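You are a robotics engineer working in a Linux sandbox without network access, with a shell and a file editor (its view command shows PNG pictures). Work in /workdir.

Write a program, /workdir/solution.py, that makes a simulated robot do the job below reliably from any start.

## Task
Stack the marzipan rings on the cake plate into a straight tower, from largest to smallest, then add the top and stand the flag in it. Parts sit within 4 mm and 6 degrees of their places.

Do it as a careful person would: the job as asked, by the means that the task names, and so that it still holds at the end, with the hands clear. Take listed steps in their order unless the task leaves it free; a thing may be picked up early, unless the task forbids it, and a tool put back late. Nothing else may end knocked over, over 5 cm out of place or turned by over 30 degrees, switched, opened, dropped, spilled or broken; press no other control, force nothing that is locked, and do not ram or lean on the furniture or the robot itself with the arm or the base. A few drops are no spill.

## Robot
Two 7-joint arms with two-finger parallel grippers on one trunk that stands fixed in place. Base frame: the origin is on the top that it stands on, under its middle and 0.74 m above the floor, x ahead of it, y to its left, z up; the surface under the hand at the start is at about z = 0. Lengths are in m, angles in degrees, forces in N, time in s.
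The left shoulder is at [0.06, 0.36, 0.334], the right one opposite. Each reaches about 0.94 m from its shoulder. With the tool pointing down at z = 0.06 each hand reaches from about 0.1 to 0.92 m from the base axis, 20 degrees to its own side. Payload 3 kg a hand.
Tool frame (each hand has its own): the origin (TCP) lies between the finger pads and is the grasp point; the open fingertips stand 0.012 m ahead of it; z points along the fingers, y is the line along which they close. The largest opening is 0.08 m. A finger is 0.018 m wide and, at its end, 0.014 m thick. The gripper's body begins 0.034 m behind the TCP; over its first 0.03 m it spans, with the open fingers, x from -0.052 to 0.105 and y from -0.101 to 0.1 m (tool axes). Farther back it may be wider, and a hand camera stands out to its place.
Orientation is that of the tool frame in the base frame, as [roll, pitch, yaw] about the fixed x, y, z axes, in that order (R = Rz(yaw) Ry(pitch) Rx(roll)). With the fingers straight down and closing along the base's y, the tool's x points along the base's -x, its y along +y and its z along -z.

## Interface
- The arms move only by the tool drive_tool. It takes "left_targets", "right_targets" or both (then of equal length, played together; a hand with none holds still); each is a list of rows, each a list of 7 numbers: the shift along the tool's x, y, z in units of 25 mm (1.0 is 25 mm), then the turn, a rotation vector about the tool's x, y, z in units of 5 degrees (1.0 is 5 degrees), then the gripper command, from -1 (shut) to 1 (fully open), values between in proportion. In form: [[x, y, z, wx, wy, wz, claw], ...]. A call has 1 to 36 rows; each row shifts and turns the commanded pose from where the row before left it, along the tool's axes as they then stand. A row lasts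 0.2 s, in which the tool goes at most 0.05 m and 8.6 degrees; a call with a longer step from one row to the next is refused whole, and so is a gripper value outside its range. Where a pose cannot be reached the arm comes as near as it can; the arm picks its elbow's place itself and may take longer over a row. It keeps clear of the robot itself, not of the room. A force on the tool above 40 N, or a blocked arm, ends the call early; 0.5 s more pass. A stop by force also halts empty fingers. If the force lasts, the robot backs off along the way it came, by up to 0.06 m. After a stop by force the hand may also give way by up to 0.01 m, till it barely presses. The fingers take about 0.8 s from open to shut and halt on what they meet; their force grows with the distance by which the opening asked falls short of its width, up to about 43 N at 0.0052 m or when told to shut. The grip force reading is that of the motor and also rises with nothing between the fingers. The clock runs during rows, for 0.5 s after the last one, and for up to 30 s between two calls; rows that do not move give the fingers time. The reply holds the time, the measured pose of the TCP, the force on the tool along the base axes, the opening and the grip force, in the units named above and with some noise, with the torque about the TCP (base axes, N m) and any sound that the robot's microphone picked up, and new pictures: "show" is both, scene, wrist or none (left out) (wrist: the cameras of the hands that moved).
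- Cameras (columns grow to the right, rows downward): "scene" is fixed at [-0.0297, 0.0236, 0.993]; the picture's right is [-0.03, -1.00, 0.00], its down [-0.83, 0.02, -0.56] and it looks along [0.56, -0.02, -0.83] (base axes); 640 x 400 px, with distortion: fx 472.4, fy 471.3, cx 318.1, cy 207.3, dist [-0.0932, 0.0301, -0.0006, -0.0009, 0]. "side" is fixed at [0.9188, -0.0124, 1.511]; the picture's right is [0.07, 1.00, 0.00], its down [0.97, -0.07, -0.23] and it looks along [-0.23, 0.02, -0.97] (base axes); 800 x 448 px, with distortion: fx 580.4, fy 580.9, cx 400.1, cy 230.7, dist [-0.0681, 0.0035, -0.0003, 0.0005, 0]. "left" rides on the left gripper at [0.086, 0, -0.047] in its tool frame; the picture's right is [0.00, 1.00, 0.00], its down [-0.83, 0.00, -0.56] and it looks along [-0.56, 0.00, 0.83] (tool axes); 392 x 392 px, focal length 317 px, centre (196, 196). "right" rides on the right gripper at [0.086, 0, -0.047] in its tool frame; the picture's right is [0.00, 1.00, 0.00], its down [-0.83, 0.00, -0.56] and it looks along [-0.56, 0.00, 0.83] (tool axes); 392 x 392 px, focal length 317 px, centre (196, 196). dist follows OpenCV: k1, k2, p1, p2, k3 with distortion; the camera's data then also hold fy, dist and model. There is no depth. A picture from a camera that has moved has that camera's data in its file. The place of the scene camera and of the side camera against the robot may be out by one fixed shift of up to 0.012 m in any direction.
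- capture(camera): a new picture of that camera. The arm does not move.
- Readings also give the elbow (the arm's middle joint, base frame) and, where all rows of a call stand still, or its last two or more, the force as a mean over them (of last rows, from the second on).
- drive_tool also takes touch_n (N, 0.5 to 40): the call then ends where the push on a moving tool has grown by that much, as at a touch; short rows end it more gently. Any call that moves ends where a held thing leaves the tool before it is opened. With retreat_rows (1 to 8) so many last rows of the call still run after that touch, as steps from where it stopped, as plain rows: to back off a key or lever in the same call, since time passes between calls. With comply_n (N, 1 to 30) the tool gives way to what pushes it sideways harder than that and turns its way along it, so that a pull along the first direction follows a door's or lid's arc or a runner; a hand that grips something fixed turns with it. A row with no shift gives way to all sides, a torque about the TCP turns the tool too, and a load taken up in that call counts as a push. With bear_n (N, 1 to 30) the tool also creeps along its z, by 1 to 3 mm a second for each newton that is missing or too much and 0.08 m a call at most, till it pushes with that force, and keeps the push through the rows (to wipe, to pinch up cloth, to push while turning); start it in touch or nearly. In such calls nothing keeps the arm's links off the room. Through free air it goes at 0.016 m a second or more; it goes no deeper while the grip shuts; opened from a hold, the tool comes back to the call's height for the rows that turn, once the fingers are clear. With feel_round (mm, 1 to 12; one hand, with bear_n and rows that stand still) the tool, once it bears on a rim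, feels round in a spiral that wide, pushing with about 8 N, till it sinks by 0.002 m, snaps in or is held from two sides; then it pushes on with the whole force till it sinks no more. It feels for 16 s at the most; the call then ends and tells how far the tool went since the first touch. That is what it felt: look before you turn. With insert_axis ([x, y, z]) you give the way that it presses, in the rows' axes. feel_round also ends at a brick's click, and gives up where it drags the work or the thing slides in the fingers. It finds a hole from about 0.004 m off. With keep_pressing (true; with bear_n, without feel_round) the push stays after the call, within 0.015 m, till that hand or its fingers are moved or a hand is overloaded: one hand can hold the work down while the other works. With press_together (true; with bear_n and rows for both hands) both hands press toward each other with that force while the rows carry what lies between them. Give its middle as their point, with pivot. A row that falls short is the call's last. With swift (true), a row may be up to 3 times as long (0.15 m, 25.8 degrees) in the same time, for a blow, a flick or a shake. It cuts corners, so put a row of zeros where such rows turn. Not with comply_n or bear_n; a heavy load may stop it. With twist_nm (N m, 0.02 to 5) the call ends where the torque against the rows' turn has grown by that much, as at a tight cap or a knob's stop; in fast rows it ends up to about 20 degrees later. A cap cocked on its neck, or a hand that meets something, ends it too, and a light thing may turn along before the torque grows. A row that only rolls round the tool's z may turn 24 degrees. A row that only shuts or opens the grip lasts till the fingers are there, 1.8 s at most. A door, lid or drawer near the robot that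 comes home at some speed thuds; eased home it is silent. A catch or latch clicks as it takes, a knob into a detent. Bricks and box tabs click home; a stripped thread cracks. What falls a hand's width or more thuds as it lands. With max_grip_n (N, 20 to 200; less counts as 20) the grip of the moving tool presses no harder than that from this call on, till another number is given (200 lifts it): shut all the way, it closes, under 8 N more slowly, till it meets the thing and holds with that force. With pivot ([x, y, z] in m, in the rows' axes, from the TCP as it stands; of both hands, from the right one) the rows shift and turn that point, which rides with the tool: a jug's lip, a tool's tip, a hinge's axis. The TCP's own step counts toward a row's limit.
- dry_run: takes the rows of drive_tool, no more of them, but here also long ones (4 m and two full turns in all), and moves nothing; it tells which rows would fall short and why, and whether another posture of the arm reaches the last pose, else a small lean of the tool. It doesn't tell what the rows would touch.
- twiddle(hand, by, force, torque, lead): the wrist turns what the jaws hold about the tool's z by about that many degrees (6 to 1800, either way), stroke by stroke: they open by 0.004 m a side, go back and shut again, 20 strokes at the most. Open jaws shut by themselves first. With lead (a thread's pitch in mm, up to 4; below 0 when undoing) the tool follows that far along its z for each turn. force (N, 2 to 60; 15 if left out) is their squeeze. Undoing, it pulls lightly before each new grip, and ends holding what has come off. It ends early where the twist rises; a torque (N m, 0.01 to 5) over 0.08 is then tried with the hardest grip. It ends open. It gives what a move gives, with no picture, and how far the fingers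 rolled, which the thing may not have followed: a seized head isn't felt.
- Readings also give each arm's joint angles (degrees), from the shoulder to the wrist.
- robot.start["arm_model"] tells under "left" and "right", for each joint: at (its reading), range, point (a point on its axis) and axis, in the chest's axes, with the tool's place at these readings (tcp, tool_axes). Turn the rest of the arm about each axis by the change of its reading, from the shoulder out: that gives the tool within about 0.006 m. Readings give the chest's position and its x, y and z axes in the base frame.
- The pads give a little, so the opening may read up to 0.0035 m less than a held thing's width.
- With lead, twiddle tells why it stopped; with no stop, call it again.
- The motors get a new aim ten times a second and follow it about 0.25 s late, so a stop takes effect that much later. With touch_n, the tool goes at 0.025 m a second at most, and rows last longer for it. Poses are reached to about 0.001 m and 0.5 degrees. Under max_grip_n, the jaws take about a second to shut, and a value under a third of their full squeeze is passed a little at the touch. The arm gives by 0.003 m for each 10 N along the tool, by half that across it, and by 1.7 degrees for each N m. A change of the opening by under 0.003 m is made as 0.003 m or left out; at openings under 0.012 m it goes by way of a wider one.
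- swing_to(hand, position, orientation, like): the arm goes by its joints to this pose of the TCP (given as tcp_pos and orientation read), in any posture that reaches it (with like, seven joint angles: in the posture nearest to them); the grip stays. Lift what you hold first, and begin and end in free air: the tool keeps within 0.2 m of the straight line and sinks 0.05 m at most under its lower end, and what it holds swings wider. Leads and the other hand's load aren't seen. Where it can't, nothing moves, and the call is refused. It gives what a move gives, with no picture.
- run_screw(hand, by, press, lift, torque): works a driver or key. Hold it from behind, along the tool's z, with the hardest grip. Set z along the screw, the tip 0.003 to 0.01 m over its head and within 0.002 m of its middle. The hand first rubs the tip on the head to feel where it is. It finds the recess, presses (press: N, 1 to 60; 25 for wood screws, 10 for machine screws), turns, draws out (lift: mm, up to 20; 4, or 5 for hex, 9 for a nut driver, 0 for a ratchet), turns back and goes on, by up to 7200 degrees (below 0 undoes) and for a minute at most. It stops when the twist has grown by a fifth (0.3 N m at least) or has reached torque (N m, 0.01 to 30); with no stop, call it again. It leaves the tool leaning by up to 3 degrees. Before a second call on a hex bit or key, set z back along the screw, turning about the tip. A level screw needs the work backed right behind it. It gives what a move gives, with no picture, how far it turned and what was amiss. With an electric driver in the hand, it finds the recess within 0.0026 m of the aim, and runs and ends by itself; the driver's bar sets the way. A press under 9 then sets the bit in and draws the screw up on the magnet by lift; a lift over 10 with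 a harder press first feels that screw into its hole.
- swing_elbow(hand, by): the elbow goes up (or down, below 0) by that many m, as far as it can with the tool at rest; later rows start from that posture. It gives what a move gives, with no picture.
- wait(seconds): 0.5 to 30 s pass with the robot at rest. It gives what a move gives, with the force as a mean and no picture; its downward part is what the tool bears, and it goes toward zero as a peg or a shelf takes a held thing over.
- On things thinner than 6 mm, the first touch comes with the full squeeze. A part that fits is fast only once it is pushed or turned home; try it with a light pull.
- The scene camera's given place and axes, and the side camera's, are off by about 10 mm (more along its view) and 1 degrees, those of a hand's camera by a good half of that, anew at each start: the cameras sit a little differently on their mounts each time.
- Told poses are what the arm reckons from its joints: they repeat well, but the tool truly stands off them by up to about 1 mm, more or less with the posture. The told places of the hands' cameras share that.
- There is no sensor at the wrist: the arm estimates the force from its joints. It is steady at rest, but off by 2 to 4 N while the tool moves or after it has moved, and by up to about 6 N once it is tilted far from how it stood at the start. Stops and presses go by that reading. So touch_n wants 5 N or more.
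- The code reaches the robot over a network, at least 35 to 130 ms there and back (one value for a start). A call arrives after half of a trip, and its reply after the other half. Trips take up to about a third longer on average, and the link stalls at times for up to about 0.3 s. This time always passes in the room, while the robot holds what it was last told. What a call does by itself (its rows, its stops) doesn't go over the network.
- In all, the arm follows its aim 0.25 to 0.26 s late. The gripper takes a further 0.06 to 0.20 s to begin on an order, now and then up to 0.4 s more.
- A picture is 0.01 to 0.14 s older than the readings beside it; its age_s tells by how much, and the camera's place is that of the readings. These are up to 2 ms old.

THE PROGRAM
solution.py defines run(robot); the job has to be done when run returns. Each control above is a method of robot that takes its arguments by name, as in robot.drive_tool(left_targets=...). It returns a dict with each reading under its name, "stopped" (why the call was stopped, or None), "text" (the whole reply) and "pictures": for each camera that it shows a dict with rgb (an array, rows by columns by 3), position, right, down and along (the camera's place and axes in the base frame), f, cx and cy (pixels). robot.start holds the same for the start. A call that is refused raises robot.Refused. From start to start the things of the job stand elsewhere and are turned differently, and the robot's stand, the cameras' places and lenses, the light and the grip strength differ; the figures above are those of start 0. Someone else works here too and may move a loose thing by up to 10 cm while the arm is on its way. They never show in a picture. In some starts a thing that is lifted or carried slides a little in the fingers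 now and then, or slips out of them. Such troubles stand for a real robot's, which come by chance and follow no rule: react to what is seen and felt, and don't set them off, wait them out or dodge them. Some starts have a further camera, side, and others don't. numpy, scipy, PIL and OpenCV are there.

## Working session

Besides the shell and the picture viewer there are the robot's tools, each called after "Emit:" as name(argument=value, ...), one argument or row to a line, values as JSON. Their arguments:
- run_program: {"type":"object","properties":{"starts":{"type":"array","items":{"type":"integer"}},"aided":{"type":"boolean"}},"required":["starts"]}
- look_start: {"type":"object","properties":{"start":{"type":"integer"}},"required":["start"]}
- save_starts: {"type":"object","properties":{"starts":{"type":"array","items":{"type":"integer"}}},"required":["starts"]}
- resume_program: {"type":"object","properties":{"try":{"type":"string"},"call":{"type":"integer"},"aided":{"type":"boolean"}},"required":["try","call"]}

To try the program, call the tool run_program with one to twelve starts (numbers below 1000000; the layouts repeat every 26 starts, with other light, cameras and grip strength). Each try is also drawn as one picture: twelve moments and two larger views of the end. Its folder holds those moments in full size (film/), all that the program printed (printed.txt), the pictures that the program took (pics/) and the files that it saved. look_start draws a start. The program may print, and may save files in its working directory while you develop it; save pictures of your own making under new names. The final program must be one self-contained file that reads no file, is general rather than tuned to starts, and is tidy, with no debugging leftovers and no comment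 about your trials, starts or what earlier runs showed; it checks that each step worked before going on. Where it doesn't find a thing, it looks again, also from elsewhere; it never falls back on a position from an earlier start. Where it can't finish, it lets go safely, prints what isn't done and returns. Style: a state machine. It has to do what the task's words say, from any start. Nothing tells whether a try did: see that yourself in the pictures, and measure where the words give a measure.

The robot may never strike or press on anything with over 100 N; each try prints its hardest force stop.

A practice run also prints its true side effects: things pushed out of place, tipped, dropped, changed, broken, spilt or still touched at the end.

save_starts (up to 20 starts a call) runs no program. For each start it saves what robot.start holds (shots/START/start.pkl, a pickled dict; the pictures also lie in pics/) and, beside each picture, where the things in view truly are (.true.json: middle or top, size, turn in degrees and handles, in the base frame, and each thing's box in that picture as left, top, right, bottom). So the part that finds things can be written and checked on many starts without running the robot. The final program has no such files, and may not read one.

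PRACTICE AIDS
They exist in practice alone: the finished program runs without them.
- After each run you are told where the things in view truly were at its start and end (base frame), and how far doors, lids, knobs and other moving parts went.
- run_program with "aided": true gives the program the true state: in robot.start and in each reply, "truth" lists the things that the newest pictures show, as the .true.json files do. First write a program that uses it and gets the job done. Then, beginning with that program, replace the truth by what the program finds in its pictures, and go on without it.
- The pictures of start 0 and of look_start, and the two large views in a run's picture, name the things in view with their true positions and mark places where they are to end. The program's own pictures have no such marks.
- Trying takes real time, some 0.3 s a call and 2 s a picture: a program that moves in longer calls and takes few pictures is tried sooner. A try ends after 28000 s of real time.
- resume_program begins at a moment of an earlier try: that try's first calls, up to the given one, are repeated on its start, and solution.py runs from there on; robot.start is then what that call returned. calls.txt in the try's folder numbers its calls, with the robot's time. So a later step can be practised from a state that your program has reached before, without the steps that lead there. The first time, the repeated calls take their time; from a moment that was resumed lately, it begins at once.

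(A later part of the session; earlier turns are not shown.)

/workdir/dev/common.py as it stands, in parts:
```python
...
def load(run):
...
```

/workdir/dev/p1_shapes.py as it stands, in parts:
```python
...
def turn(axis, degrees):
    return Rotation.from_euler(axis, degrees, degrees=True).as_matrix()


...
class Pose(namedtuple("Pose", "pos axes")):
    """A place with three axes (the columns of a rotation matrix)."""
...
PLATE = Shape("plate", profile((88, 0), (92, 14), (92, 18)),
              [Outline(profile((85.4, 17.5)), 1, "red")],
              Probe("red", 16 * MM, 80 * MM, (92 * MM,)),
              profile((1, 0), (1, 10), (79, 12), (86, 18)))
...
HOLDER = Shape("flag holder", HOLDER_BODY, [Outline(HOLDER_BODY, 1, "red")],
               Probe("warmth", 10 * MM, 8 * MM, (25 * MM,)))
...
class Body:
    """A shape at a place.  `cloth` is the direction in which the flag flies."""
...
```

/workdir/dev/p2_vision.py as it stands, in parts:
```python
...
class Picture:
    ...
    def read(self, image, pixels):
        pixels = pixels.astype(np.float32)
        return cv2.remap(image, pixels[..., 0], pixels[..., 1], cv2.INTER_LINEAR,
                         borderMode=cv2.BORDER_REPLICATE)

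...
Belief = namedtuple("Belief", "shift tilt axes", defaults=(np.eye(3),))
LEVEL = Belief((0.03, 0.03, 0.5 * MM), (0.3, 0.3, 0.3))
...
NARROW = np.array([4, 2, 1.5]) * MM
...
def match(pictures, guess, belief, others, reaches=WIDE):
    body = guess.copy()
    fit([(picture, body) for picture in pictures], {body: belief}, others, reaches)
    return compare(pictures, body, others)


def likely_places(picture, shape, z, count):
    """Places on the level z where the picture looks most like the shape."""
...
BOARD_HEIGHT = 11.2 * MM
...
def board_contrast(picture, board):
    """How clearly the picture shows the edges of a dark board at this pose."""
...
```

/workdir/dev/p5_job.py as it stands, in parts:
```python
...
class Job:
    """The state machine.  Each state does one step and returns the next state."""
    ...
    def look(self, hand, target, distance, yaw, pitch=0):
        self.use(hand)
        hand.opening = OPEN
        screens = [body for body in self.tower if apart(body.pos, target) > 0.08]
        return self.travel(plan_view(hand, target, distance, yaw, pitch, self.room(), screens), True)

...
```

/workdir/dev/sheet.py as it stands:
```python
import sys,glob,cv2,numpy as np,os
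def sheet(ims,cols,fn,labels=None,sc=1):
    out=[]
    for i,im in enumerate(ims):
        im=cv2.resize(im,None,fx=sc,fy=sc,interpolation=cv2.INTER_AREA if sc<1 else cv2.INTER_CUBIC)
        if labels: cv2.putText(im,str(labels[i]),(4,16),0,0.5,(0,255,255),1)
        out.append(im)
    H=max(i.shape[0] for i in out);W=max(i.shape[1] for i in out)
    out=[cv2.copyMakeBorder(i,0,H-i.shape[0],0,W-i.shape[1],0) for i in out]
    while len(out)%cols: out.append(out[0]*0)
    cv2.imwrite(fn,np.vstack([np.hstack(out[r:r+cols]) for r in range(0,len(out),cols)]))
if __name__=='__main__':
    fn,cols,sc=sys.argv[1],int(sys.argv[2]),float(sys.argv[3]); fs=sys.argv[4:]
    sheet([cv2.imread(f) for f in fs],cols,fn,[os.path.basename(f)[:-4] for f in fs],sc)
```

```bash
cd /workdir; cat runs/006_start9/printed.txt | cut -c1-200 | head -90; sed -n '/def run/,$p' runs/006_start9/solution.py | head -70
```

```text
 left t 2.4 err [-0.9 -0.6  0. ] [-0.  0. -0.] F [-1.5, 0.4, -3.6] gap 0.08 0.1 None q [-4.6, 1.7, -4.9, 121.4, 0.2, 56.9, -9.5]
 right t 4.8 err [-0.4 -0.2 -0.3] [ 0.   0.1 -0.1] F [0.0, 3.0, 1.3] gap 0.0316 0.0 None q [1.6, -31.9, -3.4, 171.4, -2.8, 40.5, 0.7]
before ('ring', 0.145) right t 6.3 err [ 0.3  0.3 -0.2] [ 0.13 -0.1  -0.09] F [0.2, 2.7, 1.1] gap 0.0316 0.2 None q [3.0, -0.5, -3.9, 156.0, -0.6, 44.5, -0.5]
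 right t 7.8 err [ 0.3 -0.3  0.6] [-0.3 -0.   0.2] F [1.6, 3.3, 1.1] gap 0.0316 0.1 None q [-3.8, 3.0, -7.5, 170.6, 6.3, 6.6, -17.4]
 right t 9.2 err [ 0.1  0.4 -0.2] [ 0.3 -0.1  0.1] F [1.3, 2.6, 2.8] gap 0.0316 0.1 None q [-10.5, 14.6, 1.8, 168.0, 14.6, -2.9, -23.3]
shut right t 11.4 err [-0.4 -0.7 -0.4] [0.1 0.3 0.1] F [-0.1, 2.4, 2.7] gap 0.018 1.4 None q [-10.7, 14.5, 1.7, 167.8, 14.5, -2.1, -23.4]
## ('ring', 0.145) asked 0.018 gap 0.018 F 1.4
lift ('ring', 0.145) 0.018 right t 13.6 err [ 0.1  0.2 -0.2] [-0.3 -0.   0.1] F [0.9, 3.1, 1.2] gap 0.0192 3.8 None q [-4.5, 6.1, -5.2, 169.9, 11.8, 4.2, -21.4]
## lifted [0.364, -0.367, 0.034] 12 gap 0.0192 F 3.8 [0.96, 3.05, 1.21] [-0.34, 0.11, 0.05]
 right t 14.9 err [0.3 0.2 0.5] [-0.1 -0.4  0.1] F [-1.3, 1.8, 2.6] gap 0.018 0.9 stopped in row 4 (right hand): the held thing left the tool; the commanded pose is now the measured one q [-12.5, 14.3
 right t 16.5 err [ 0.4  0.3 -0.1] [-0.  0. -0.] F [0.0, 0.6, 1.7] gap 0.032 0.1 None q [-11.0, 14.6, 2.6, 167.8, 16.4, -2.4, -24.8]
 right t 17.8 err [-0.5 -0.4  0.7] [ 0.1 -0.  -0. ] F [2.2, 1.0, 1.5] gap 0.032 0.0 None q [4.4, 0.0, -17.4, 171.3, -0.3, 8.7, -12.7]
after ('ring', 0.145) 0.018 right t 19.2 err [-0.2  0.8 -0.2] [-0.07  0.   -0.09] F [0.0, -0.5, 1.4] gap 0.032 0.0 None q [10.3, -0.6, -11.2, 156.1, -0.5, 44.5, -0.5]
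 right t 20.6 err [ 0.3 -0.4 -0. ] [ 0.   0.3 -0.2] F [0.5, 2.0, 1.9] gap 0.032 0.1 None q [3.6, 3.3, -14.6, 170.3, 6.3, 6.8, -17.4]
 right t 22.0 err [-0.1 -0.4 -0.2] [-0.2 -0.3  0.2] F [0.7, 2.4, 2.2] gap 0.032 0.0 None q [-12.3, 14.7, 4.5, 167.6, 19.6, -2.7, -27.4]
shut right t 24.2 err [ 0.  -0.2 -0.3] [ 0.2 -0.1  0.2] F [1.1, 2.3, 1.3] gap 0.018 2.1 None q [-9.9, 14.7, 2.5, 167.6, 19.8, -2.6, -27.0]
## ('ring', 0.145) asked 0.017 gap 0.018 F 2.1
lift ('ring', 0.145) 0.017 right t 26.4 err [-0.1  0.8  0.3] [ 0.2  0.2 -0.2] F [0.0, 1.7, -0.1] gap 0.0186 2.8 None q [3.6, 6.2, -12.2, 169.7, 13.4, 4.6, -22.1]
## lifted [0.364, -0.366, 0.039] 9 gap 0.0186 F 2.8 [-0.17, 1.8, -0.21] [-0.44, 0.0, -0.02]
 right t 27.9 err [ 0.4 -0.3  0.7] [-0.2  0.  -0.2] F [0.5, 1.6, 3.8] gap 0.0178 1.8 None q [-10.5, 14.4, 3.7, 167.2, 23.9, -1.7, -30.9]
 right t 29.5 err [ 0.2 -0.3  0. ] [-0.2 -0.   0.3] F [0.0, 1.2, 3.0] gap 0.0318 0.0 None q [-10.7, 14.7, 4.0, 167.1, 24.1, -1.9, -30.6]
 right t 30.7 err [-0.9  0.4 -0.6] [ 0.3 -0.2 -0.2] F [-1.5, 2.3, -1.7] gap 0.0318 0.1 None q [13.7, 0.5, -26.3, 171.2, 0.1, 8.0, -12.9]
after ('ring', 0.145) 0.017 right t 32.1 err [0.2 0.6 0.1] [-0.07  0.1  -0.09] F [0.4, 0.4, 1.2] gap 0.0318 0.1 None q [19.4, -0.4, -20.3, 155.7, -0.5, 44.8, -0.5]
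 right t 33.5 err [-0.1 -0.5  0.1] [-0.1 -0.   0.3] F [0.4, 1.5, 2.5] gap 0.0318 0.1 None q [11.8, 3.6, -21.3, 170.1, 12.3, 6.7, -21.3]
 right t 35.0 err [ 0.3  0.1 -0.1] [-0.2  0.  -0.2] F [1.1, 3.1, 1.7] gap 0.0318 0.0 None q [-7.8, 15.0, 3.6, 166.1, 34.2, -1.3, -38.7]
shut right t 37.2 err [ 0.3  0.2 -0.1] [ 0.2  0.2 -0.2] F [1.1, 3.3, 1.3] gap 0.0178 3.8 None q [-5.5, 15.1, 1.5, 166.0, 33.8, -1.1, -37.9]
## ('ring', 0.145) asked 0.016 gap 0.0178 F 3.8
lift ('ring', 0.145) 0.016 right t 39.4 err [-0.3 -0.6  0.2] [ 0.  -0.1  0.4] F [-1.4, 2.1, -0.8] gap 0.0176 3.8 None q [10.5, 6.8, -16.7, 169.0, 24.4, 4.8, -30.0]
## lifted [0.366, -0.368, 0.049] 1 gap 0.0176 F 3.8 [-1.4, 2.0, -0.89] [-0.37, -0.12, 0.03]
 right t 40.8 err [ 0.5  0.  -0.1] [-0.  -0.1 -0.1] F [-0.7, 1.6, 1.1] gap 0.0176 3.0 None q [-5.8, 15.1, 2.7, 165.6, 38.4, -1.1, -41.8]
 right t 42.4 err [-0.4  0.4  0.7] [-0.  -0.1 -0.2] F [0.0, 1.6, 1.5] gap 0.0316 0.0 None q [-6.1, 15.1, 3.0, 165.8, 38.5, -1.2, -41.8]
 right t 43.7 err [-0.3 -0.1 -1.1] [ 0.  -0.1  0.3] F [0.5, 2.3, 0.3] gap 0.0316 0.1 None q [21.7, 1.0, -33.5, 170.8, 3.9, 8.3, -15.4]
after ('ring', 0.145) 0.016 right t 45.1 err [ 0.2 -0.2  0.1] [ 0.03 -0.1   0.19] F [-0.8, 1.7, -0.2] gap 0.0316 0.1 None q [27.9, -0.3, -29.0, 155.6, -0.8, 44.6, -0.3]
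 right t 46.6 err [-0.3  0.1  0.8] [ 0.2  0.2 -0.3] F [-0.2, 3.9, 1.7] gap 0.0316 0.0 None q [20.7, 3.9, -29.4, 169.9, 13.9, 7.1, -22.8]
 right t 48.0 err [ 0.6 -0.6 -0.7] [-0.3 -0.   0.1] F [1.3, 1.9, 1.6] gap 0.0316 0.0 None q [-4.6, 15.6, 2.2, 164.7, 43.1, -0.4, -45.4]
shut right t 50.2 err [-0.1  0.3  0.4] [0.1 0.2 0.1] F [1.7, 2.9, 0.2] gap 0.0176 6.2 None q [-1.9, 15.3, -0.1, 165.0, 42.1, -0.1, -44.1]
## ('ring', 0.145) asked 0.015 gap 0.0176 F 6.2
lift ('ring', 0.145) 0.015 right t 52.2 err [-1.   0.1 -0.5] [-0.1 -0.1  0.1] F [-1.0, 2.4, -0.4] gap 0.0176 6.4 None q [14.3, 7.3, -19.0, 168.5, 29.4, 5.1, -33.8]
## lifted [0.366, -0.367, 0.049] 1 gap 0.0176 F 6.4 [-0.81, 2.59, -0.47] [-0.53, -0.04, -0.05]
 right t 53.6 err [ 0.3 -0.1 -0.2] [-0.  -0.2 -0.4] F [0.0, 2.2, 1.7] gap 0.0176 6.0 None q [-2.2, 15.5, 0.8, 164.5, 45.9, -0.3, -47.7]
 right t 55.2 err [ 0.3 -0.1  0.3] [ 0.  -0.2  0.1] F [0.3, 2.3, 2.7] gap 0.0316 0.1 None q [-2.2, 15.5, 0.8, 164.5, 46.1, -0.3, -47.4]
 right t 56.5 err [0.1 0.2 0. ] [0.1 0.4 0.1] F [0.3, 2.1, 0.4] gap 0.0316 0.2 None q [29.8, 0.8, -42.0, 170.4, 2.1, 9.4, -14.1]
after ('ring', 0.145) 0.015 right t 58.0 err [-0.1  0.   0.1] [-0.16 -0.1  -0.38] F [0.1, 0.7, 1.1] gap 0.0316 0.0 None q [35.7, -0.3, -36.9, 155.5, -0.6, 44.6, -1.0]
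 right t 59.4 err [0.  0.7 0.4] [0.4 0.1 0.4] F [0.5, 3.0, 0.1] gap 0.0316 0.0 None q [20.5, -33.6, -26.5, 170.1, -21.9, 42.8, 14.8]
 right t 61.8 err [-0.5  0.9 -0.2] [ 0.   0.1 -0.1] F [-3.0, 1.9, 0.7] gap 0.0316 0.1 None q [37.6, 8.3, -20.9, 130.0, 4.4, 42.5, 13.7]
before ('ring', 0.085) right t 63.2 err [0.3 0.3 0.5] [-0.03 -0.2  -0.19] F [-0.3, 1.1, 1.0] gap 0.0316 0.1 None q [32.3, 30.3, -18.9, 109.9, 16.2, 61.8, 3.7]
 right t 64.6 err [ 0.4 -0.6  0.3] [-0.2 -0.   0.1] F [0.2, 1.3, 1.7] gap 0.0316 0.1 None q [33.7, 25.4, -18.5, 131.5, 19.0, 25.3, -0.2]
 right t 66.0 err [0.2 0.  0. ] [-0.1 -0.   0.1] F [-1.1, 3.1, 2.1] gap 0.0316 0.0 None q [30.9, 31.3, -14.9, 129.8, 22.1, 21.2, -2.5]
shut right t 68.2 err [ 0.3 -0.1  0.2] [0.3 0.2 0.1] F [-1.7, 3.0, 1.8] gap 0.0184 1.5 None q [31.5, 31.3, -15.5, 129.7, 21.5, 21.6, -1.9]
## ('ring', 0.085) asked 0.0175 gap 0.0184 F 1.5
lift ('ring', 0.085) 0.0175 right t 70.2 err [-0.8  0.6 -0.8] [-0.1  0.1 -0.3] F [1.2, 2.0, 1.1] gap 0.0184 2.0 None q [32.8, 26.9, -17.3, 131.3, 19.5, 24.2, -0.9]
## lifted [0.568, -0.207, 0.048] 0 gap 0.0184 F 2.0 [1.09, 1.93, 0.99] [-0.45, 0.18, -0.09]
 right t 71.7 err [0.6 0.  0.1] [ 0.1 -0.3  0.2] F [-0.7, 0.7, 2.6] gap 0.0184 1.2 None q [31.1, 31.2, -15.1, 130.0, 21.6, 20.7, -1.9]
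 right t 73.3 err [-0.7 -0.4  0.4] [-0.1  0.1 -0.3] F [0.0, 1.5, 1.4] gap 0.0324 0.0 None q [30.7, 31.1, -14.7, 130.0, 21.6, 21.2, -2.6]
 right t 74.5 err [-0.1  0.3 -0.3] [-0.1  0.1  0.2] F [0.0, 2.2, 1.4] gap 0.0324 0.0 None q [33.8, 23.9, -18.8, 131.9, 17.3, 26.4, 1.2]
after ('ring', 0.085) 0.0175 right t 75.9 err [ 0.   0.1 -0.4] [0.07 0.1  0.09] F [-0.1, 0.5, 2.7] gap 0.0324 0.1 None q [32.7, 30.6, -19.4, 109.7, 16.5, 62.1, 3.8]
 right t 77.3 err [0.4 0.1 0.3] [-0.  -0.4  0. ] F [-1.4, 2.6, 0.7] gap 0.0324 0.0 None q [34.3, 25.5, -19.1, 131.6, 19.1, 24.9, -0.4]
 right t 78.7 err [-0.3 -0.7 -0.4] [ 0.1 -0.2  0. ] F [-0.2, 1.5, 1.2] gap 0.0324 0.1 None q [31.3, 31.4, -15.4, 129.8, 22.2, 21.0, -2.7]
shut right t 81.0 err [0.2 0.4 1. ] [-0.1  0.3  0. ] F [-0.5, 1.5, 0.7] gap 0.018 3.6 None q [31.2, 31.3, -15.3, 129.5, 22.2, 21.8, -2.7]
## ('ring', 0.085) asked 0.0165 gap 0.018 F 3.6
lift ('ring', 0.085) 0.0165 right t 83.0 err [-0.4 -0.2 -0.9] [-0.1  0.3  0. ] F [1.1, 1.0, -1.2] gap 0.018 3.1 None q [32.9, 27.1, -17.7, 130.9, 19.7, 24.6, -0.9]
## lifted [0.57, -0.209, 0.048] 0 gap 0.018 F 3.1 [1.16, 0.85, -1.18] [-0.29, 0.15, -0.1]
 right t 84.4 err [0.6 0.3 0.9] [ 0.2 -0.2  0. ] F [0.0, 1.9, 3.7] gap 0.018 3.4 None q [31.2, 31.3, -15.3, 129.7, 21.6, 21.2, -2.2]
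 right t 86.0 err [-0.6  0.2 -0.2] [ 0.2 -0.2  0. ] F [0.0, 2.1, 3.4] gap 0.032 0.1 None q [31.1, 31.3, -15.2, 129.9, 21.7, 20.9, -2.3]
 right t 87.2 err [ 0.4 -0.4  0.3] [-0.5 -0.   0.1] F [-0.6, 1.1, -0.5] gap 0.032 0.0 None q [33.3, 23.9, -18.6, 131.7, 17.9, 26.5, 0.2]
after ('ring', 0.085) 0.0165 right t 88.6 err [-0.2  0.5 -0.5] [ 0.3   0.2  -0.28] F [1.2, 0.1, -0.2] gap 0.032 0.0 None q [32.8, 30.8, -19.6, 109.3, 16.4, 62.4, 3.5]
 right t 90.1 err [ 0.5  0.  -0. ] [ 0.1 -0.1  0.2] F [0.8, 1.9, 2.1] gap 0.032 0.1 None q [34.6, 25.8, -19.4, 131.1, 19.2, 25.6, -0.3]
 right t 91.5 err [ 0.3 -0.7  0.6] [ 0.2 -0.1  0.2] F [-0.7, 3.0, 2.0] gap 0.032 0.1 None q [31.7, 31.5, -15.8, 129.5, 22.4, 21.4, -2.7]
shut right t 93.7 err [-0.4  0.4 -0.9] [-0.2  0.1 -0.2] F [-0.1, 2.7, 2.0] gap 0.0164 21.6 None q [31.0, 31.6, -15.1, 129.5, 22.7, 21.4, -3.4]
## ('ring', 0.085) asked 0 gap 0.0164 F 21.6
lift ('ring', 0.085) 0 right t 95.9 err [-0.3 -0.6 -0.2] [-0.2  0.1 -0.2] F [-0.8, 1.7, -1.0] gap 0.016 21.0 None q [32.8, 27.1, -17.6, 130.9, 20.1, 24.5, -1.5]
## lifted [0.571, -0.209, 0.05] 0 gap 0.016 F 21.0 [-0.68, 1.75, -0.94] [-0.24, -0.04, 0.0]
 right t 97.3 err [0.  0.6 0.9] [ 0.  -0.3  0.3] F [-0.9, 0.8, 0.9] gap 0.016 21.4 None q [31.3, 31.3, -15.3, 129.7, 22.2, 21.0, -2.4]
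 right t 98.9 err [ 0.   0.4 -0.4] [ 0.1  0.2 -0.2] F [-0.4, 1.7, 1.0] gap 0.032 0.0 None q [31.1, 31.6, -15.3, 129.3, 21.8, 21.8, -2.6]
 right t 100.2 err [ 0.7 -0.6  0.1] [0.  0.  0.4] F [-1.3, 3.1, 0.4] gap 0.032 0.1 None q [34.2, 24.2, -19.4, 131.4, 17.6, 26.7, 1.0]
after ('ring', 0.085) 0 right t 101.6 err [-0.8  0.4 -0.1] [-0.03  0.1  -0.19] F [-1.3, 0.6, 0.7] gap 0.032 0.0 None q [32.9, 30.8, -19.8, 109.4, 16.7, 62.4, 3.3]
 right t 103.0 err [-0.4  0.2 -0.2] [ 0.   0.1 -0.3] F [0.5, 1.8, 1.8] gap 0.032 0.1 None q [40.3, 8.8, -23.8, 129.6, 5.3, 42.6, 12.5]
 right t 104.5 err [ 0.7  0.3 -0.3] [ 0.1 -0.2  0.1] F [-0.2, 2.6, 1.0] gap 0.0796 0.0 None q [40.3, 22.7, -19.7, 109.7, 9.7, 49.1, 15.7]
before ('ring', 0.065) right t 106.0 err [-0.5 -0.3  0.3] [-0.    0.3   0.28] F [0.8, 2.2, 0.4] gap 0.0796 0.1 None q [31.7, 44.3, -15.9, 84.9, 18.1, 72.6, 10.0]
 right t 107.4 err [ 0.7 -0.3  0.2] [ 0.  -0.  -0.1] F [0.6, 4.1, 2.8] gap 0.0796 0.1 None q [38.9, 37.3, -17.3, 109.5, 17.8, 35.8, 10.3]
 right t 108.8 err [ 0.7 -0.2 -0.2] [-0.1 -0.4 -0. ] F [1.0, 2.6, 3.4] gap 0.0796 0.1 None q [37.4, 42.0, -15.2, 108.4, 19.4, 31.6, 9.3]
shut right t 111.0 err [-0.4  0.2  0. ] [ 0.1  0.2 -0. ] F [1.9, 2.0, 4.1] gap 0.0642 1.3 None q [37.5, 42.1, -15.3, 108.0, 19.2, 32.7, 9.6]
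## ('ring', 0.065) asked 0.064 gap 0.0642 F 1.3
lift ('ring', 0.065) 0.064 right t 113.2 err [-0.2  0.1 -0.2] [ 0.1  0.2 -0. ] F [0.4, 3.2, -0.4] gap 0.064 1.0 None q [38.2, 38.4, -16.5, 109.2, 17.8, 35.1, 10.4]
## lifted [0.638, -0.127, 0.049] 0 gap 0.064 F 1.0 [0.23, 3.16, -0.49] [-0.74, -0.07, -0.04]
 right t 114.7 err [ 0.4 -0.4 -0.6] [-0.1 -0.4 -0. ] F [-0.1, 2.1, 2.8] gap 0.064 1.2 None q [37.1, 42.0, -15.0, 108.4, 19.0, 31.7, 9.6]
 right t 116.3 err [-0.2  0.   0.2] [-0.3  0.1  0. ] F [0.6, 2.1, 3.1] gap 0.08 0.0 None q [36.8, 41.9, -14.7, 108.3, 19.1, 32.2, 9.4]
 right t 117.5 err [0.1 0.6 0.5] [ 0.2  0.3 -0. ] F [0.1, 3.1, 0.2] gap 0.08 0.1 None q [40.1, 36.3, -18.5, 109.6, 18.0, 37.4, 10.3]
after ('ring', 0.065) 0.064 right t 118.9 err [ 0.1 -0.3  0. ] [ 0.1 -0.3  0. ] F [-0.9, 0.3, 1.4] gap 0.08 0.1 None q [32.0, 44.1, -16.1, 85.3, 18.1, 71.9, 9.7]
 right t 120.3 err [-0.2 -0.1  0.3] [-0.1  0.2  0.1] F [-0.5, 1.5, 2.5] gap 0.08 0.1 None q [38.9, 37.3, -17.4, 109.5, 18.2, 36.0, 10.1]
def run(robot):
    b=B(robot)
    def obj(n,d=None): return [o for o in b.truth if n in o['name'] and (d is None or abs(o['size'][0]-d)<.002)][0]
    def get(*n): return np.array(obj(*n)['centre'])
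    def trial(h,name,wall,gaps,height=.014,yaw=0,**kw):
        s=1 if h=='right' else -1
        D=obj(*name)['size'][0]; R=Rz(yaw)@DOWN
        r=get(*name); b.go(h,[r[0],r[1],.2],R,claw=-.2 if wall else 1)
        b.view(h,r,.17,yaw,20,tag='before %s'%(name,))
        for gap in gaps:
            r=get(*name); g=r+R@np.array([0,-s*(D/2-.009) if wall else 0,0]); g[2]=.0112+height
            b.go(h,g+[0,0,.04],R); b.go(h,g,R,step=.02)
            rep=b.go(h,g,R,claw=max(-1,gap/.04-1),still=7,tag='shut',**kw)
            print('##',name,'asked',gap,'gap',rep[h+'_finger_gap'],'F',rep[h+'_grasp_force'])
            rep=b.go(h,g+[0,0,.03],R,step=.015,show='wrist',still=5,tag='lift %s %s'%(name,gap))
            print('## lifted',obj(*name)['centre'],obj(*name)['tilt'],'gap',rep[h+'_finger_gap'],'F',rep[h+'_grasp_force'],rep[h+'_mean force'],rep[h+'_torque'])
            b.go(h,g+[0,0,.0005],R,step=.01)
            b.go(h,g,R,claw=-.2 if wall else 1,still=4)
            b.go(h,g+[0,0,.05],R)
            b.view(h,r,.17,yaw,20,tag='after %s %s'%(name,gap))
        b.go(h,[r[0],r[1],.2],R)
    try:
        b.go('left',[.6,.45,.3],DOWN)
        trial('right',('ring',.145),True,[.018,.017,.016,.015],yaw=0)
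        trial('right',('ring',.085),True,[.0175,.0165,0],yaw=0)
        trial('right',('ring',.065),False,[.064,.0625,.061],yaw=0)
        trial('right',('top',),False,[.041,.040,.0385],yaw=80)
        for like in ([0,25,0,125,0,35,0],):
            rep=robot.swing_to(hand='right',position=[.62,-.45,.3],orientation=[180,0,180],like=like); b.note('swing',rep); print(rep['text'])
        trial('left',('ring',.055),False,[0],yaw=0)
        trial('left',('ring',.075),True,[0],yaw=0,max_grip_n=20)
        rep=robot.swing_elbow(hand='left',by=.2); b.note('swing',rep); print(rep['text'])
        print(robot.dry_run(left_targets=[[-16,0,0,0,0,0,1]]))
    finally: b.save()
```

View /workdir/runs/007_start0/film.png

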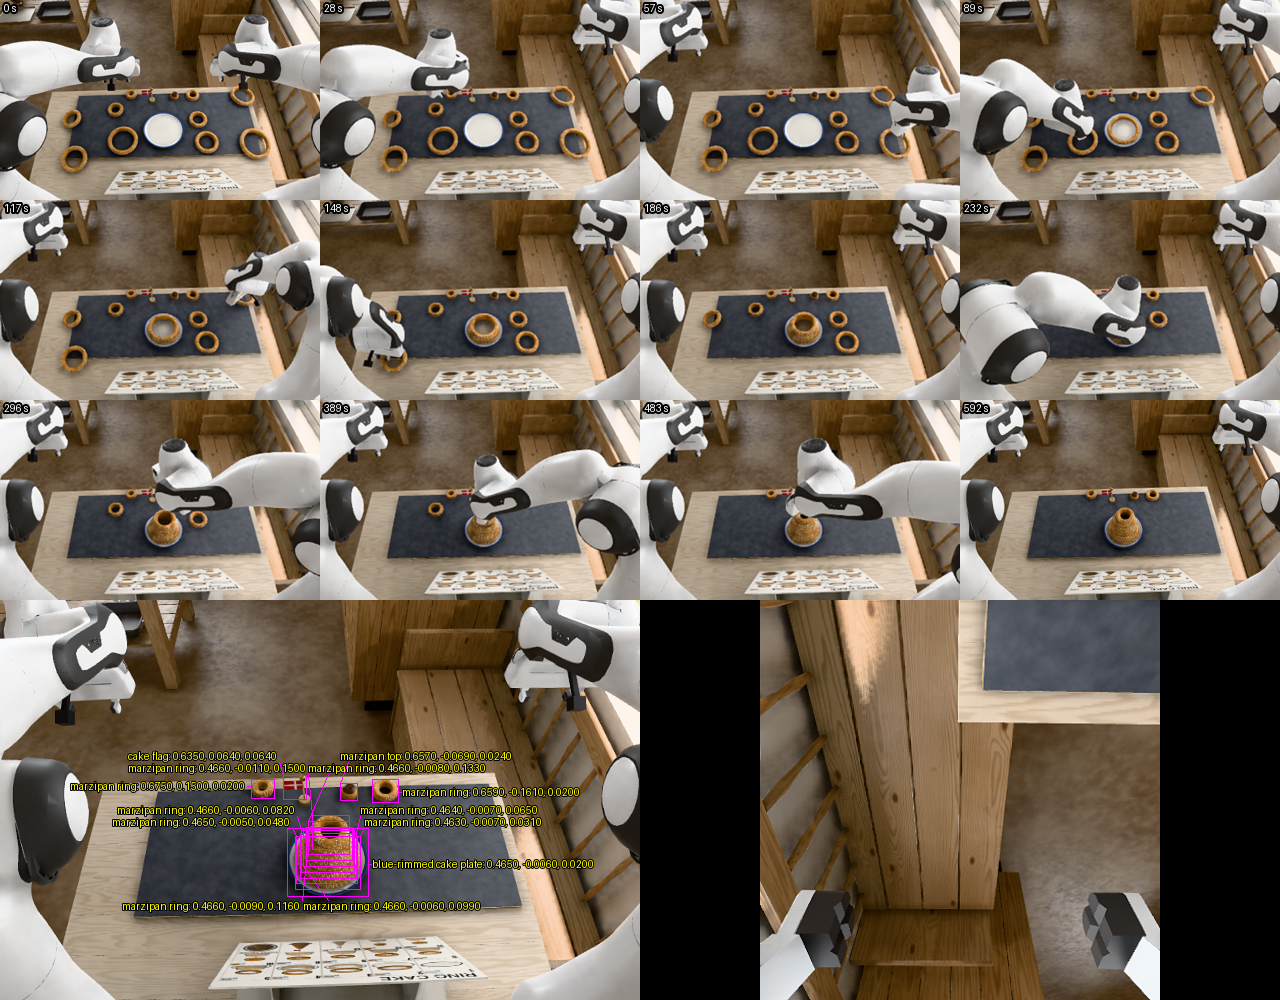

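```bash
cd /workdir; sed -n '120,300p' runs/007_start0/printed.txt | grep -E "held true|mm ring:|MOVED" | sed -E 's/p=\[.*gap=/gap=/; s/q=\[[^]]*\]//' | cut -c1-170 | awk 'NR%2==1' | head -50
cat > /tmp/b.py <<'EOF'
exec(open('/workdir/dev/common.py').read())
st,cams,P=load('007_start0')
print([k for k in st if k!='pictures']); print(st['text'][-600:])
ims=[p.rgb[...,::-1].astype('u1') for p in P if 'find_plate' in p.tag]+[p.rgb[...,::-1].astype('u1') for p in P if ('carry' in p.tag or 'put' in p.tag)][:12]
sheet(ims,4,'v/a.png',None,.85)
EOF
python3 /tmp/b.py
```

```text
   [114] t=286.5 cpu=0.0 grasp 95 mm ring r 5 gap=0.0173 14.3   held true [ -0.1 -37.9   6.5] tilt 0 est [ -0.2 -38.6   6.3]
   [116] t=289.7 cpu=0.0 set_down/put 95 mm ring r 6 gap=0.0173 14.8   held true [  0.9 -38.    7.3] tilt 3 est [ -3.6 -37.6  10.5]
95 mm ring: 4.3 mm and 0.1 degrees off
   [127] t=312.7 cpu=0.0 carry/travel 95 mm ring r 5 gap=0.0171 13.9   held true [-0.6 38.9  7. ] tilt 0 est [-0.7 38.3  6.8]
   [129] t=315.9 cpu=0.0 set_down/put 95 mm ring r 4 gap=0.0169 12.8   held true [ 0.  38.   8.5] tilt 1 est [-2.3 38.5  9.7]
95 mm ring: in place, 2.1 mm and 0.1 degrees off
   [139] t=336.9 cpu=0.2 carry/travel 85 mm ring r 14 gap=0.0169 18.3   held true [ -0.5 -33.1   7.5] tilt 0 est [  0.7 -33.4   7.1]
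   [141] t=340.1 cpu=0.0 set_down/put 85 mm ring r 4 gap=0.0171 17.9   held true [ -0.3 -33.    6.8] tilt 2 est [ -3.9 -32.1   9.8]
   [150] t=360.2 cpu=0.0 grasp 85 mm ring r 5 gap=0.0171 18.8   held true [ -0.3 -33.2   7.8] tilt 0 est [ -0.2 -33.2   7.2]
   [152] t=363.4 cpu=0.0 set_down/put 85 mm ring r 6 gap=0.0171 18.3   held true [  0.1 -32.6   7.6] tilt 2 est [ -3.6 -32.3  10.2]
85 mm ring: 3.7 mm and 0.1 degrees off
   [163] t=386.9 cpu=0.0 carry/travel 85 mm ring r 4 gap=0.0169 15.8   held true [ 0.7 33.1  7.2] tilt 0 est [-0.6 33.3  6.9]
   [165] t=390.1 cpu=0.0 set_down/put 85 mm ring r 4 gap=0.0165 14.9   held true [ 0.2 32.6 10.5] tilt 2 est [-1.8 33.  11.4]
85 mm ring: in place, 1.2 mm and 0.1 degrees off
   [176] t=416.8 cpu=0.2 carry/travel 75 mm ring l 15 gap=0.0173 17.9   held true [ 0.2 27.4  7.9] tilt 0 est [-0.9 28.7  7.4]
   [178] t=419.9 cpu=0.0 set_down/put 75 mm ring l 4 gap=0.0173 18.5   held true [-0.  27.3  7.8] tilt 3 est [-4.4 27.8 10.7]
   [188] t=445.6 cpu=0.0 grasp 75 mm ring r 5 gap=0.0171 18.5   held true [  0.  -27.9   6.6] tilt 0 est [ -0.  -27.8   6.7]
   [190] t=448.8 cpu=0.0 set_down/put 75 mm ring r 6 gap=0.0171 18.8   held true [  0.3 -28.2   7. ] tilt 2 est [ -3.6 -26.8   9.5]
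75 mm ring: 4.2 mm and 0.0 degrees off
   [201] t=471.6 cpu=0.0 carry/travel 75 mm ring r 5 gap=0.0175 19.5   held true [ -0.1 -27.9   6.2] tilt 0 est [  0.1 -27.9   6.4]
   [203] t=474.8 cpu=0.0 set_down/put 75 mm ring r 4 gap=0.0175 18.8   held true [ -0.3 -28.1   5.8] tilt 2 est [ -4.3 -26.9   9.4]
   [212] t=494.3 cpu=0.0 grasp 75 mm ring r 5 gap=0.0175 17.1   held true [ 0.4 27.5  6.9] tilt 0 est [ 0.9 28.2  6.1]
   [214] t=497.6 cpu=0.1 set_down/put 75 mm ring r 6 gap=0.0173 17.7   held true [ 0.6 27.9  7. ] tilt 1 est [-2.7 27.9  8.6]
75 mm ring: 3.7 mm and 0.1 degrees off
   [225] t=520.9 cpu=0.0 carry/travel 75 mm ring r 4 gap=0.0173 18.6   held true [ -0.5 -28.    6.8] tilt 0 est [ -0.1 -28.9   6.8]
   [227] t=524.1 cpu=0.0 set_down/put 75 mm ring r 4 gap=0.0173 18.6   held true [ -0.5 -27.7   6.8] tilt 6 est [ -6.3 -27.3  10.9]
   [229] t=527.0 cpu=0.0 set_down/put/let_go 75 mm ring r 3 gap=0.0302 0.0   MOVED 75 mm ring [ 0.467 -0.012  0.153]->[ 0.468 -0.012  0.15 ] tilt 0
   [237] t=547.0 cpu=0.0 grasp 75 mm ring r 5 gap=0.0171 14.5   held true [ 1.5 25.5  5.4] tilt 0 est [-0.  28.3  5.5]
   [239] t=550.2 cpu=0.0 set_down/put 75 mm ring r 6 gap=0.0171 14.6   held true [ 1.4 25.1  5.6] tilt 2 est [-2.1 28.4  7.8]
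75 mm ring: 4.2 mm and 0.0 degrees off
   [249] t=574.0 cpu=0.0 grasp 75 mm ring r 5 gap=0.0171 17.0   held true [-0.2 24.8  5.8] tilt 0 est [ 0.7 28.5  6.3]
   [251] t=577.4 cpu=0.1 set_down/put 75 mm ring r 6 gap=0.0171 16.9   held true [-0.6 24.4  5.6] tilt 0 est [-4.1 28.   9.1]
75 mm ring: 4.9 mm and 0.1 degrees off
['stopped', 'text', 'time_s', 'left_tcp_pos', 'left_orientation', 'left_contact_force', 'left_torque', 'left_finger_gap', 'left_grasp_force', 'left_joint angles', 'left_elbow', 'right_tcp_pos', 'right_orientation', 'right_contact_force', 'right_torque', 'right_finger_gap', 'right_grasp_force', 'right_joint angles', 'right_elbow', 'chest position', 'chest axes', 'truth', 'arm_model']
t_contact_force: [0.0, 0.0, 0.0]
left_torque: [0.0, 0.0, 0.0]
left_finger_gap: 0.08
left_grasp_force: 0.0
left_joint angles: [12.5, 6.2, 6.1, 123.6, -0.9, 50.2, 19.1]
left_elbow: [0.171, 0.3262, 0.639]
right_tcp_pos: [0.5597, -0.2857, 0.2665]
right_orientation: [-180.0, 0.0, 179.9]
right_contact_force: [0.0, 0.0, 0.0]
right_torque: [0.0, 0.0, 0.0]
right_finger_gap: 0.08
right_grasp_force: 0.0
right_joint angles: [4.8, -2.6, 3.6, 132.0, 0.2, 50.6, 8.3]
right_elbow: [0.1269, -0.3488, 0.6531]
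chest position: [-0.0002, 0.0001, 0.3343]
chest axes: [[1.0, 0.0, 0.0], [0.0, 1.0, 0.0], [0.0, 0.0, 1.0]]
```

View /workdir/v/a.png

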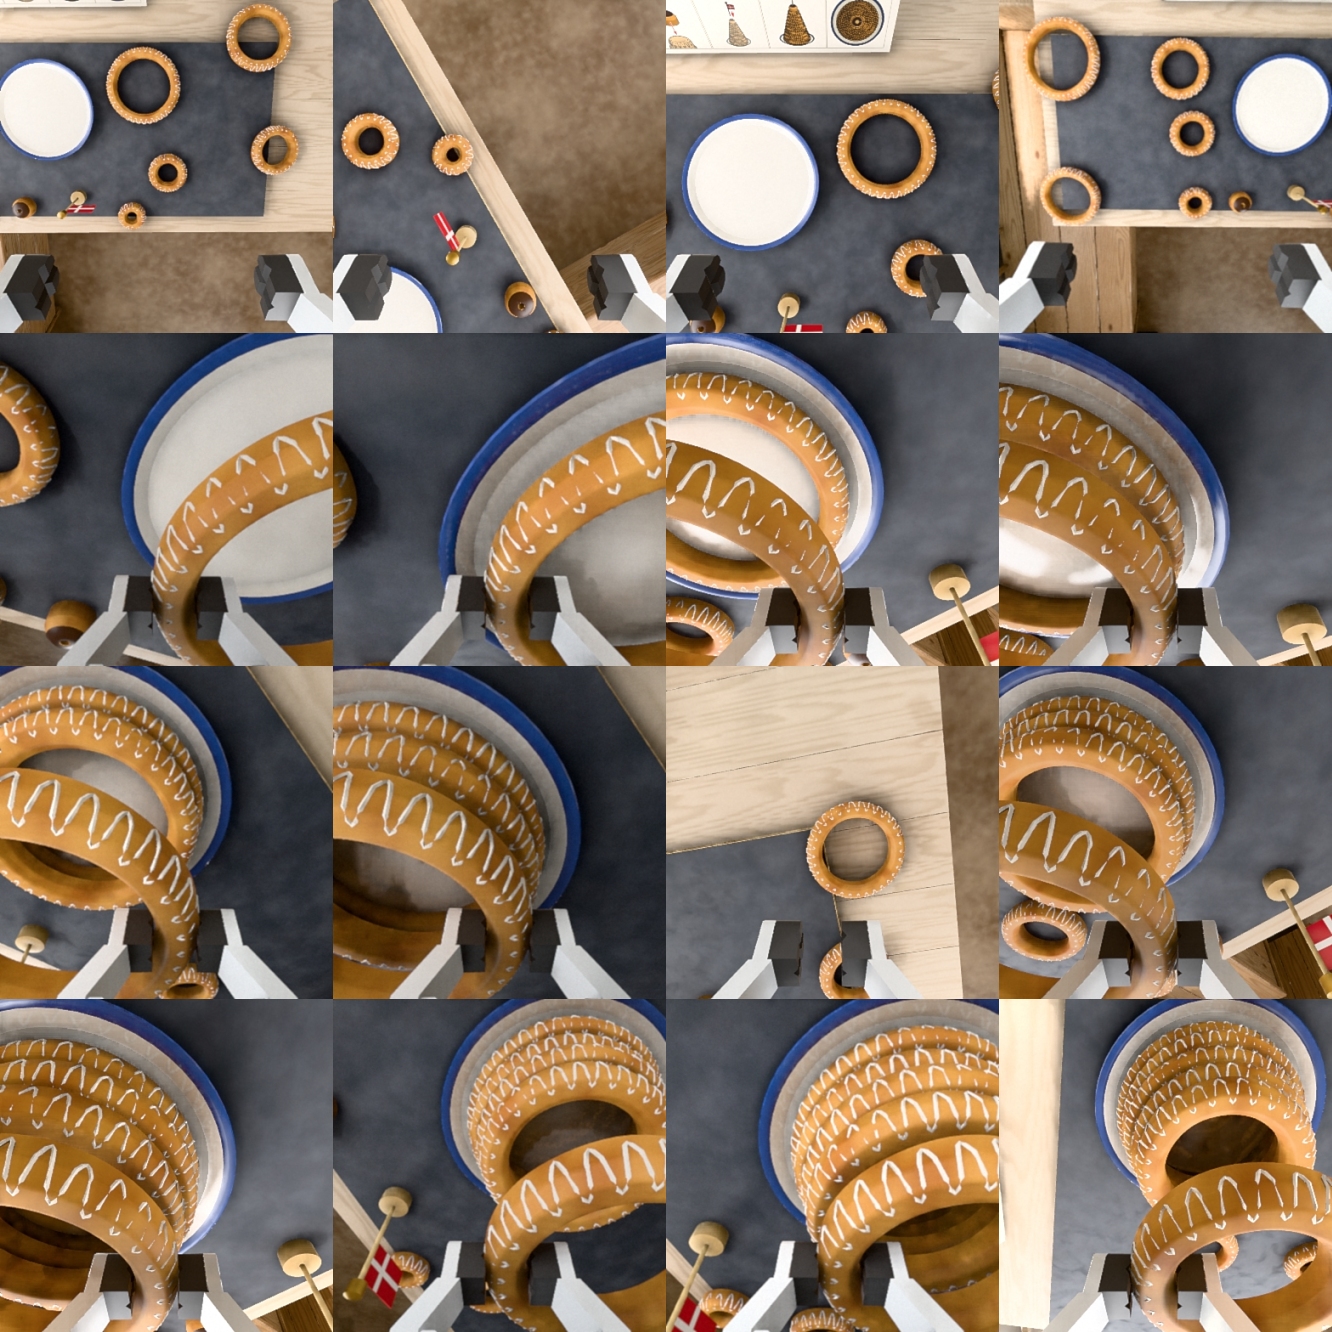

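```bash
cd /workdir; cat > /tmp/b.py <<'EOF'
exec(open('/workdir/dev/common.py').read())
st,cams,P=load('007_start0')
for p in [p for p in P if 'find_plate' in p.tag]:
    print('--')
    for place in likely_places(p, PLATE, BOARD_HEIGHT, 3):
        f=match([p], Body(PLATE, place), Belief((0.03,) * 3, LEVEL.tilt),())
        print('plate',place*1000,f.body.pos*1000,round(f.share,2),round(f.seen,2))
    for place in likely_places(p, HOLDER, BOARD_HEIGHT, 12):
        f=match([p], Body(HOLDER, place), LEVEL,(),NARROW)
        bs=[board_contrast(p,Pose(f.body.pos, turn("z", yaw))) for yaw in np.arange(-30, 31)]
        print('holder',place*1000,f.body.pos*1000,round(f.share,2),round(f.seen,2),round(max(bs)),np.argmax(bs)-30)
EOF
python3 /tmp/b.py
```

```text
--
plate [473.95  -0.21  11.2 ] [474.73  -7.72   0.59] 0.91 0.85
plate [631.45 122.29  11.2 ] [620.07 122.64  27.27] 0.2 1.0
plate [456.45 184.79  11.2 ] [ 420.61  165.22 -141.33] 1.0 1.0
holder [455.05 229.55  11.2 ] [454.88 229.75  11.2 ] 0.18 1.0 24 -29
holder [655.05 -52.95  11.2 ] [662.54 -60.17  11.2 ] 0.41 1.0 39 30
holder [385.05 144.55  11.2 ] [384.02 142.22  11.2 ] 0.15 1.0 35 -30
holder [445.05 122.05  11.2 ] [442.32 126.1   11.2 ] 0.24 1.0 26 27
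holder [545.05 389.55  11.2 ] [545.37 386.11  11.2 ] 0.21 1.0 38 20
holder [405.05 227.05  11.2 ] [406.05 224.34  11.2 ] 0.35 1.0 26 26
holder [485.05 194.55  11.2 ] [482.66 191.18  11.2 ] 0.32 1.0 18 7
holder [420.05 122.05  11.2 ] [423.07 125.26  11.2 ] 0.29 1.0 33 -30
holder [485.05 159.55  11.2 ] [489.28 157.86  11.2 ] 0.38 1.0 18 6
holder [565.05 217.05  11.2 ] [569.64 219.25  11.2 ] 0.29 1.0 29 30
holder [367.55 337.05  11.2 ] [370.55 333.39  11.2 ] 0.35 1.0 29 22
holder [377.55 192.05  11.2 ] [380.51 191.64  11.2 ] 0.26 1.0 20 -15
--
plate [638.12 230.51  11.2 ] [631.08 230.58   0.51] 0.2 0.89
plate [638.12 200.51  11.2 ] [631.2  196.6    5.73] 0.16 1.0
plate [695.62  55.51  11.2 ] [690.12  53.93  -8.28] 0.14 1.0
holder [597.98 190.4   11.2 ] [597.39 188.59  11.2 ] 0.15 1.0 17 10
holder [590.48 242.9   11.2 ] [592.46 244.97  11.2 ] 0.12 1.0 17 8
holder [625.48  42.9   11.2 ] [625.29  42.46  11.2 ] 0.35 1.0 32 -1
holder [557.98 210.4   11.2 ] [559.2  206.93  11.2 ] 0.15 1.0 18 23
holder [615.48  77.9   11.2 ] [622.92  75.33  11.2 ] 0.24 1.0 32 0
holder [655.48 155.4   11.2 ] [652.35 159.83  11.2 ] 0.21 1.0 26 7
holder [660.48 -57.1   11.2 ] [657.68 -62.96  11.21] 0.38 1.0 23 -4
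holder [665.48 127.9   11.2 ] [664.72 126.01  11.2 ] 0.15 1.0 30 0
holder [680.48 160.4   11.2 ] [680.18 160.64  11.2 ] 0.18 1.0 22 -3
holder [687.98 287.9   11.2 ] [691.71 290.24  11.2 ] 0.12 1.0 22 -12
holder [687.98 260.4   11.2 ] [691.58 261.76  11.2 ] 0.12 1.0 20 -14
holder [687.98  72.9   11.2 ] [690.59  71.67  11.2 ] 0.15 1.0 16 12
--
plate [469.2  -4.4  11.2] [470.81  -8.32   0.01] 1.0 0.86
plate [276.7 240.6  11.2] [268.94 247.83   6.67] 0.37 0.48
plate [274.2  98.1  11.2] [271.29  95.13  14.49] 0.26 0.62
holder [634.13  43.03  11.2 ] [636.02  42.3   11.17] 0.79 1.0 28 -2
holder [271.63  55.53  11.2 ] [268.58  53.96  11.2 ] 0.53 1.0 22 -10
holder [449.13 225.53  11.2 ] [445.67 223.32  11.2 ] 0.18 1.0 20 -26
holder [404.13 225.53  11.2 ] [403.28 228.86  11.2 ] 0.21 1.0 18 25
holder [479.13 195.53  11.2 ] [475.37 193.53  11.2 ] 0.21 1.0 11 30
holder [374.13 190.53  11.2 ] [377.68 189.77  11.2 ] 0.32 1.0 18 -15
holder [381.63 140.53  11.2 ] [381.35 139.94  11.2 ] 0.24 1.0 21 -21
holder [481.63 160.53  11.2 ] [478.31 160.46  11.2 ] 0.21 1.0 12 14
holder [384.13 208.03  11.2 ] [387.2  205.91  11.2 ] 0.21 1.0 20 30
holder [439.13 118.03  11.2 ] [439.72 118.36  11.2 ] 0.18 1.0 17 28
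holder [421.63 118.03  11.2 ] [420.08 121.61  11.2 ] 0.24 1.0 16 -29
holder [459.13 128.03  11.2 ] [456.54 130.69  11.2 ] 0.18 1.0 19 28
--
plate [465.96  -9.79  11.2 ] [466.58  -3.19  -3.08] 1.0 1.0
plate [ 403.46 -417.29   11.2 ] [ 400.86 -419.62    1.07] 0.25 1.0
plate [ 373.46 -417.29   11.2 ] [ 375.46 -425.41   -9.7 ] 0.34 1.0
holder [632.07  37.5   11.2 ] [632.74  37.62  11.18] 0.94 1.0 55 1
holder [ 614.57 -370.     11.2 ] [ 618.07 -372.37   11.2 ] 0.26 1.0 37 -3
holder [ 414.57 -155.     11.2 ] [ 415.3  -158.13   11.2 ] 0.24 1.0 28 -27
holder [ 442.07 -205.     11.2 ] [ 438.3  -202.57   11.2 ] 0.18 1.0 30 29
holder [ 542.07 -150.     11.2 ] [ 545.04 -145.5    11.2 ] 0.26 1.0 31 18
holder [ 379.57 -230.     11.2 ] [ 382.07 -226.87   11.2 ] 0.29 1.0 30 -27
holder [ 504.57 -200.     11.2 ] [ 507.2 -197.6   11.2] 0.24 1.0 24 -26
holder [ 364.57 -350.     11.2 ] [ 364.55 -351.2    11.2 ] 0.24 1.0 27 14
holder [ 499.57 -142.5    11.2 ] [ 498.28 -143.19   11.2 ] 0.32 1.0 25 -23
holder [ 439.57 -177.5    11.2 ] [ 435.06 -175.06   11.2 ] 0.26 1.0 25 -28
holder [ 487.07 -157.5    11.2 ] [ 489.96 -157.4    11.2 ] 0.24 1.0 23 -25
holder [ 639.57 -180.     11.2 ] [ 638.71 -185.89   11.2 ] 0.26 1.0 55 -3
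```

```bash
cd /workdir; cat > /tmp/ov.py <<'EOF'
import numpy as np, pickle
EOF
cat dev/p1_shapes.py dev/p2_vision.py dev/p3_motion.py dev/p4_grips.py dev/p5_job.py > solution.py
cat >> solution.py <<'EOF'

import pickle as _pickle
def run(robot):
    log=[]
    class Rec:
        start=robot.start; Refused=robot.Refused
        def __getattr__(s,n):
            def call(**kw):
                r=getattr(robot,n)(**kw); log.append(('find_plate',r)); return r
            return call
    job=Job(Rec())
    try:
        for h in job.hands:
            job.look(h,np.array([.58,.22*h.side,BOARD_HEIGHT]),.53,0,34)
    finally:
        _pickle.dump((robot.start,log),open('log.pkl','wb'))
EOF
```

```text
(no output)
```

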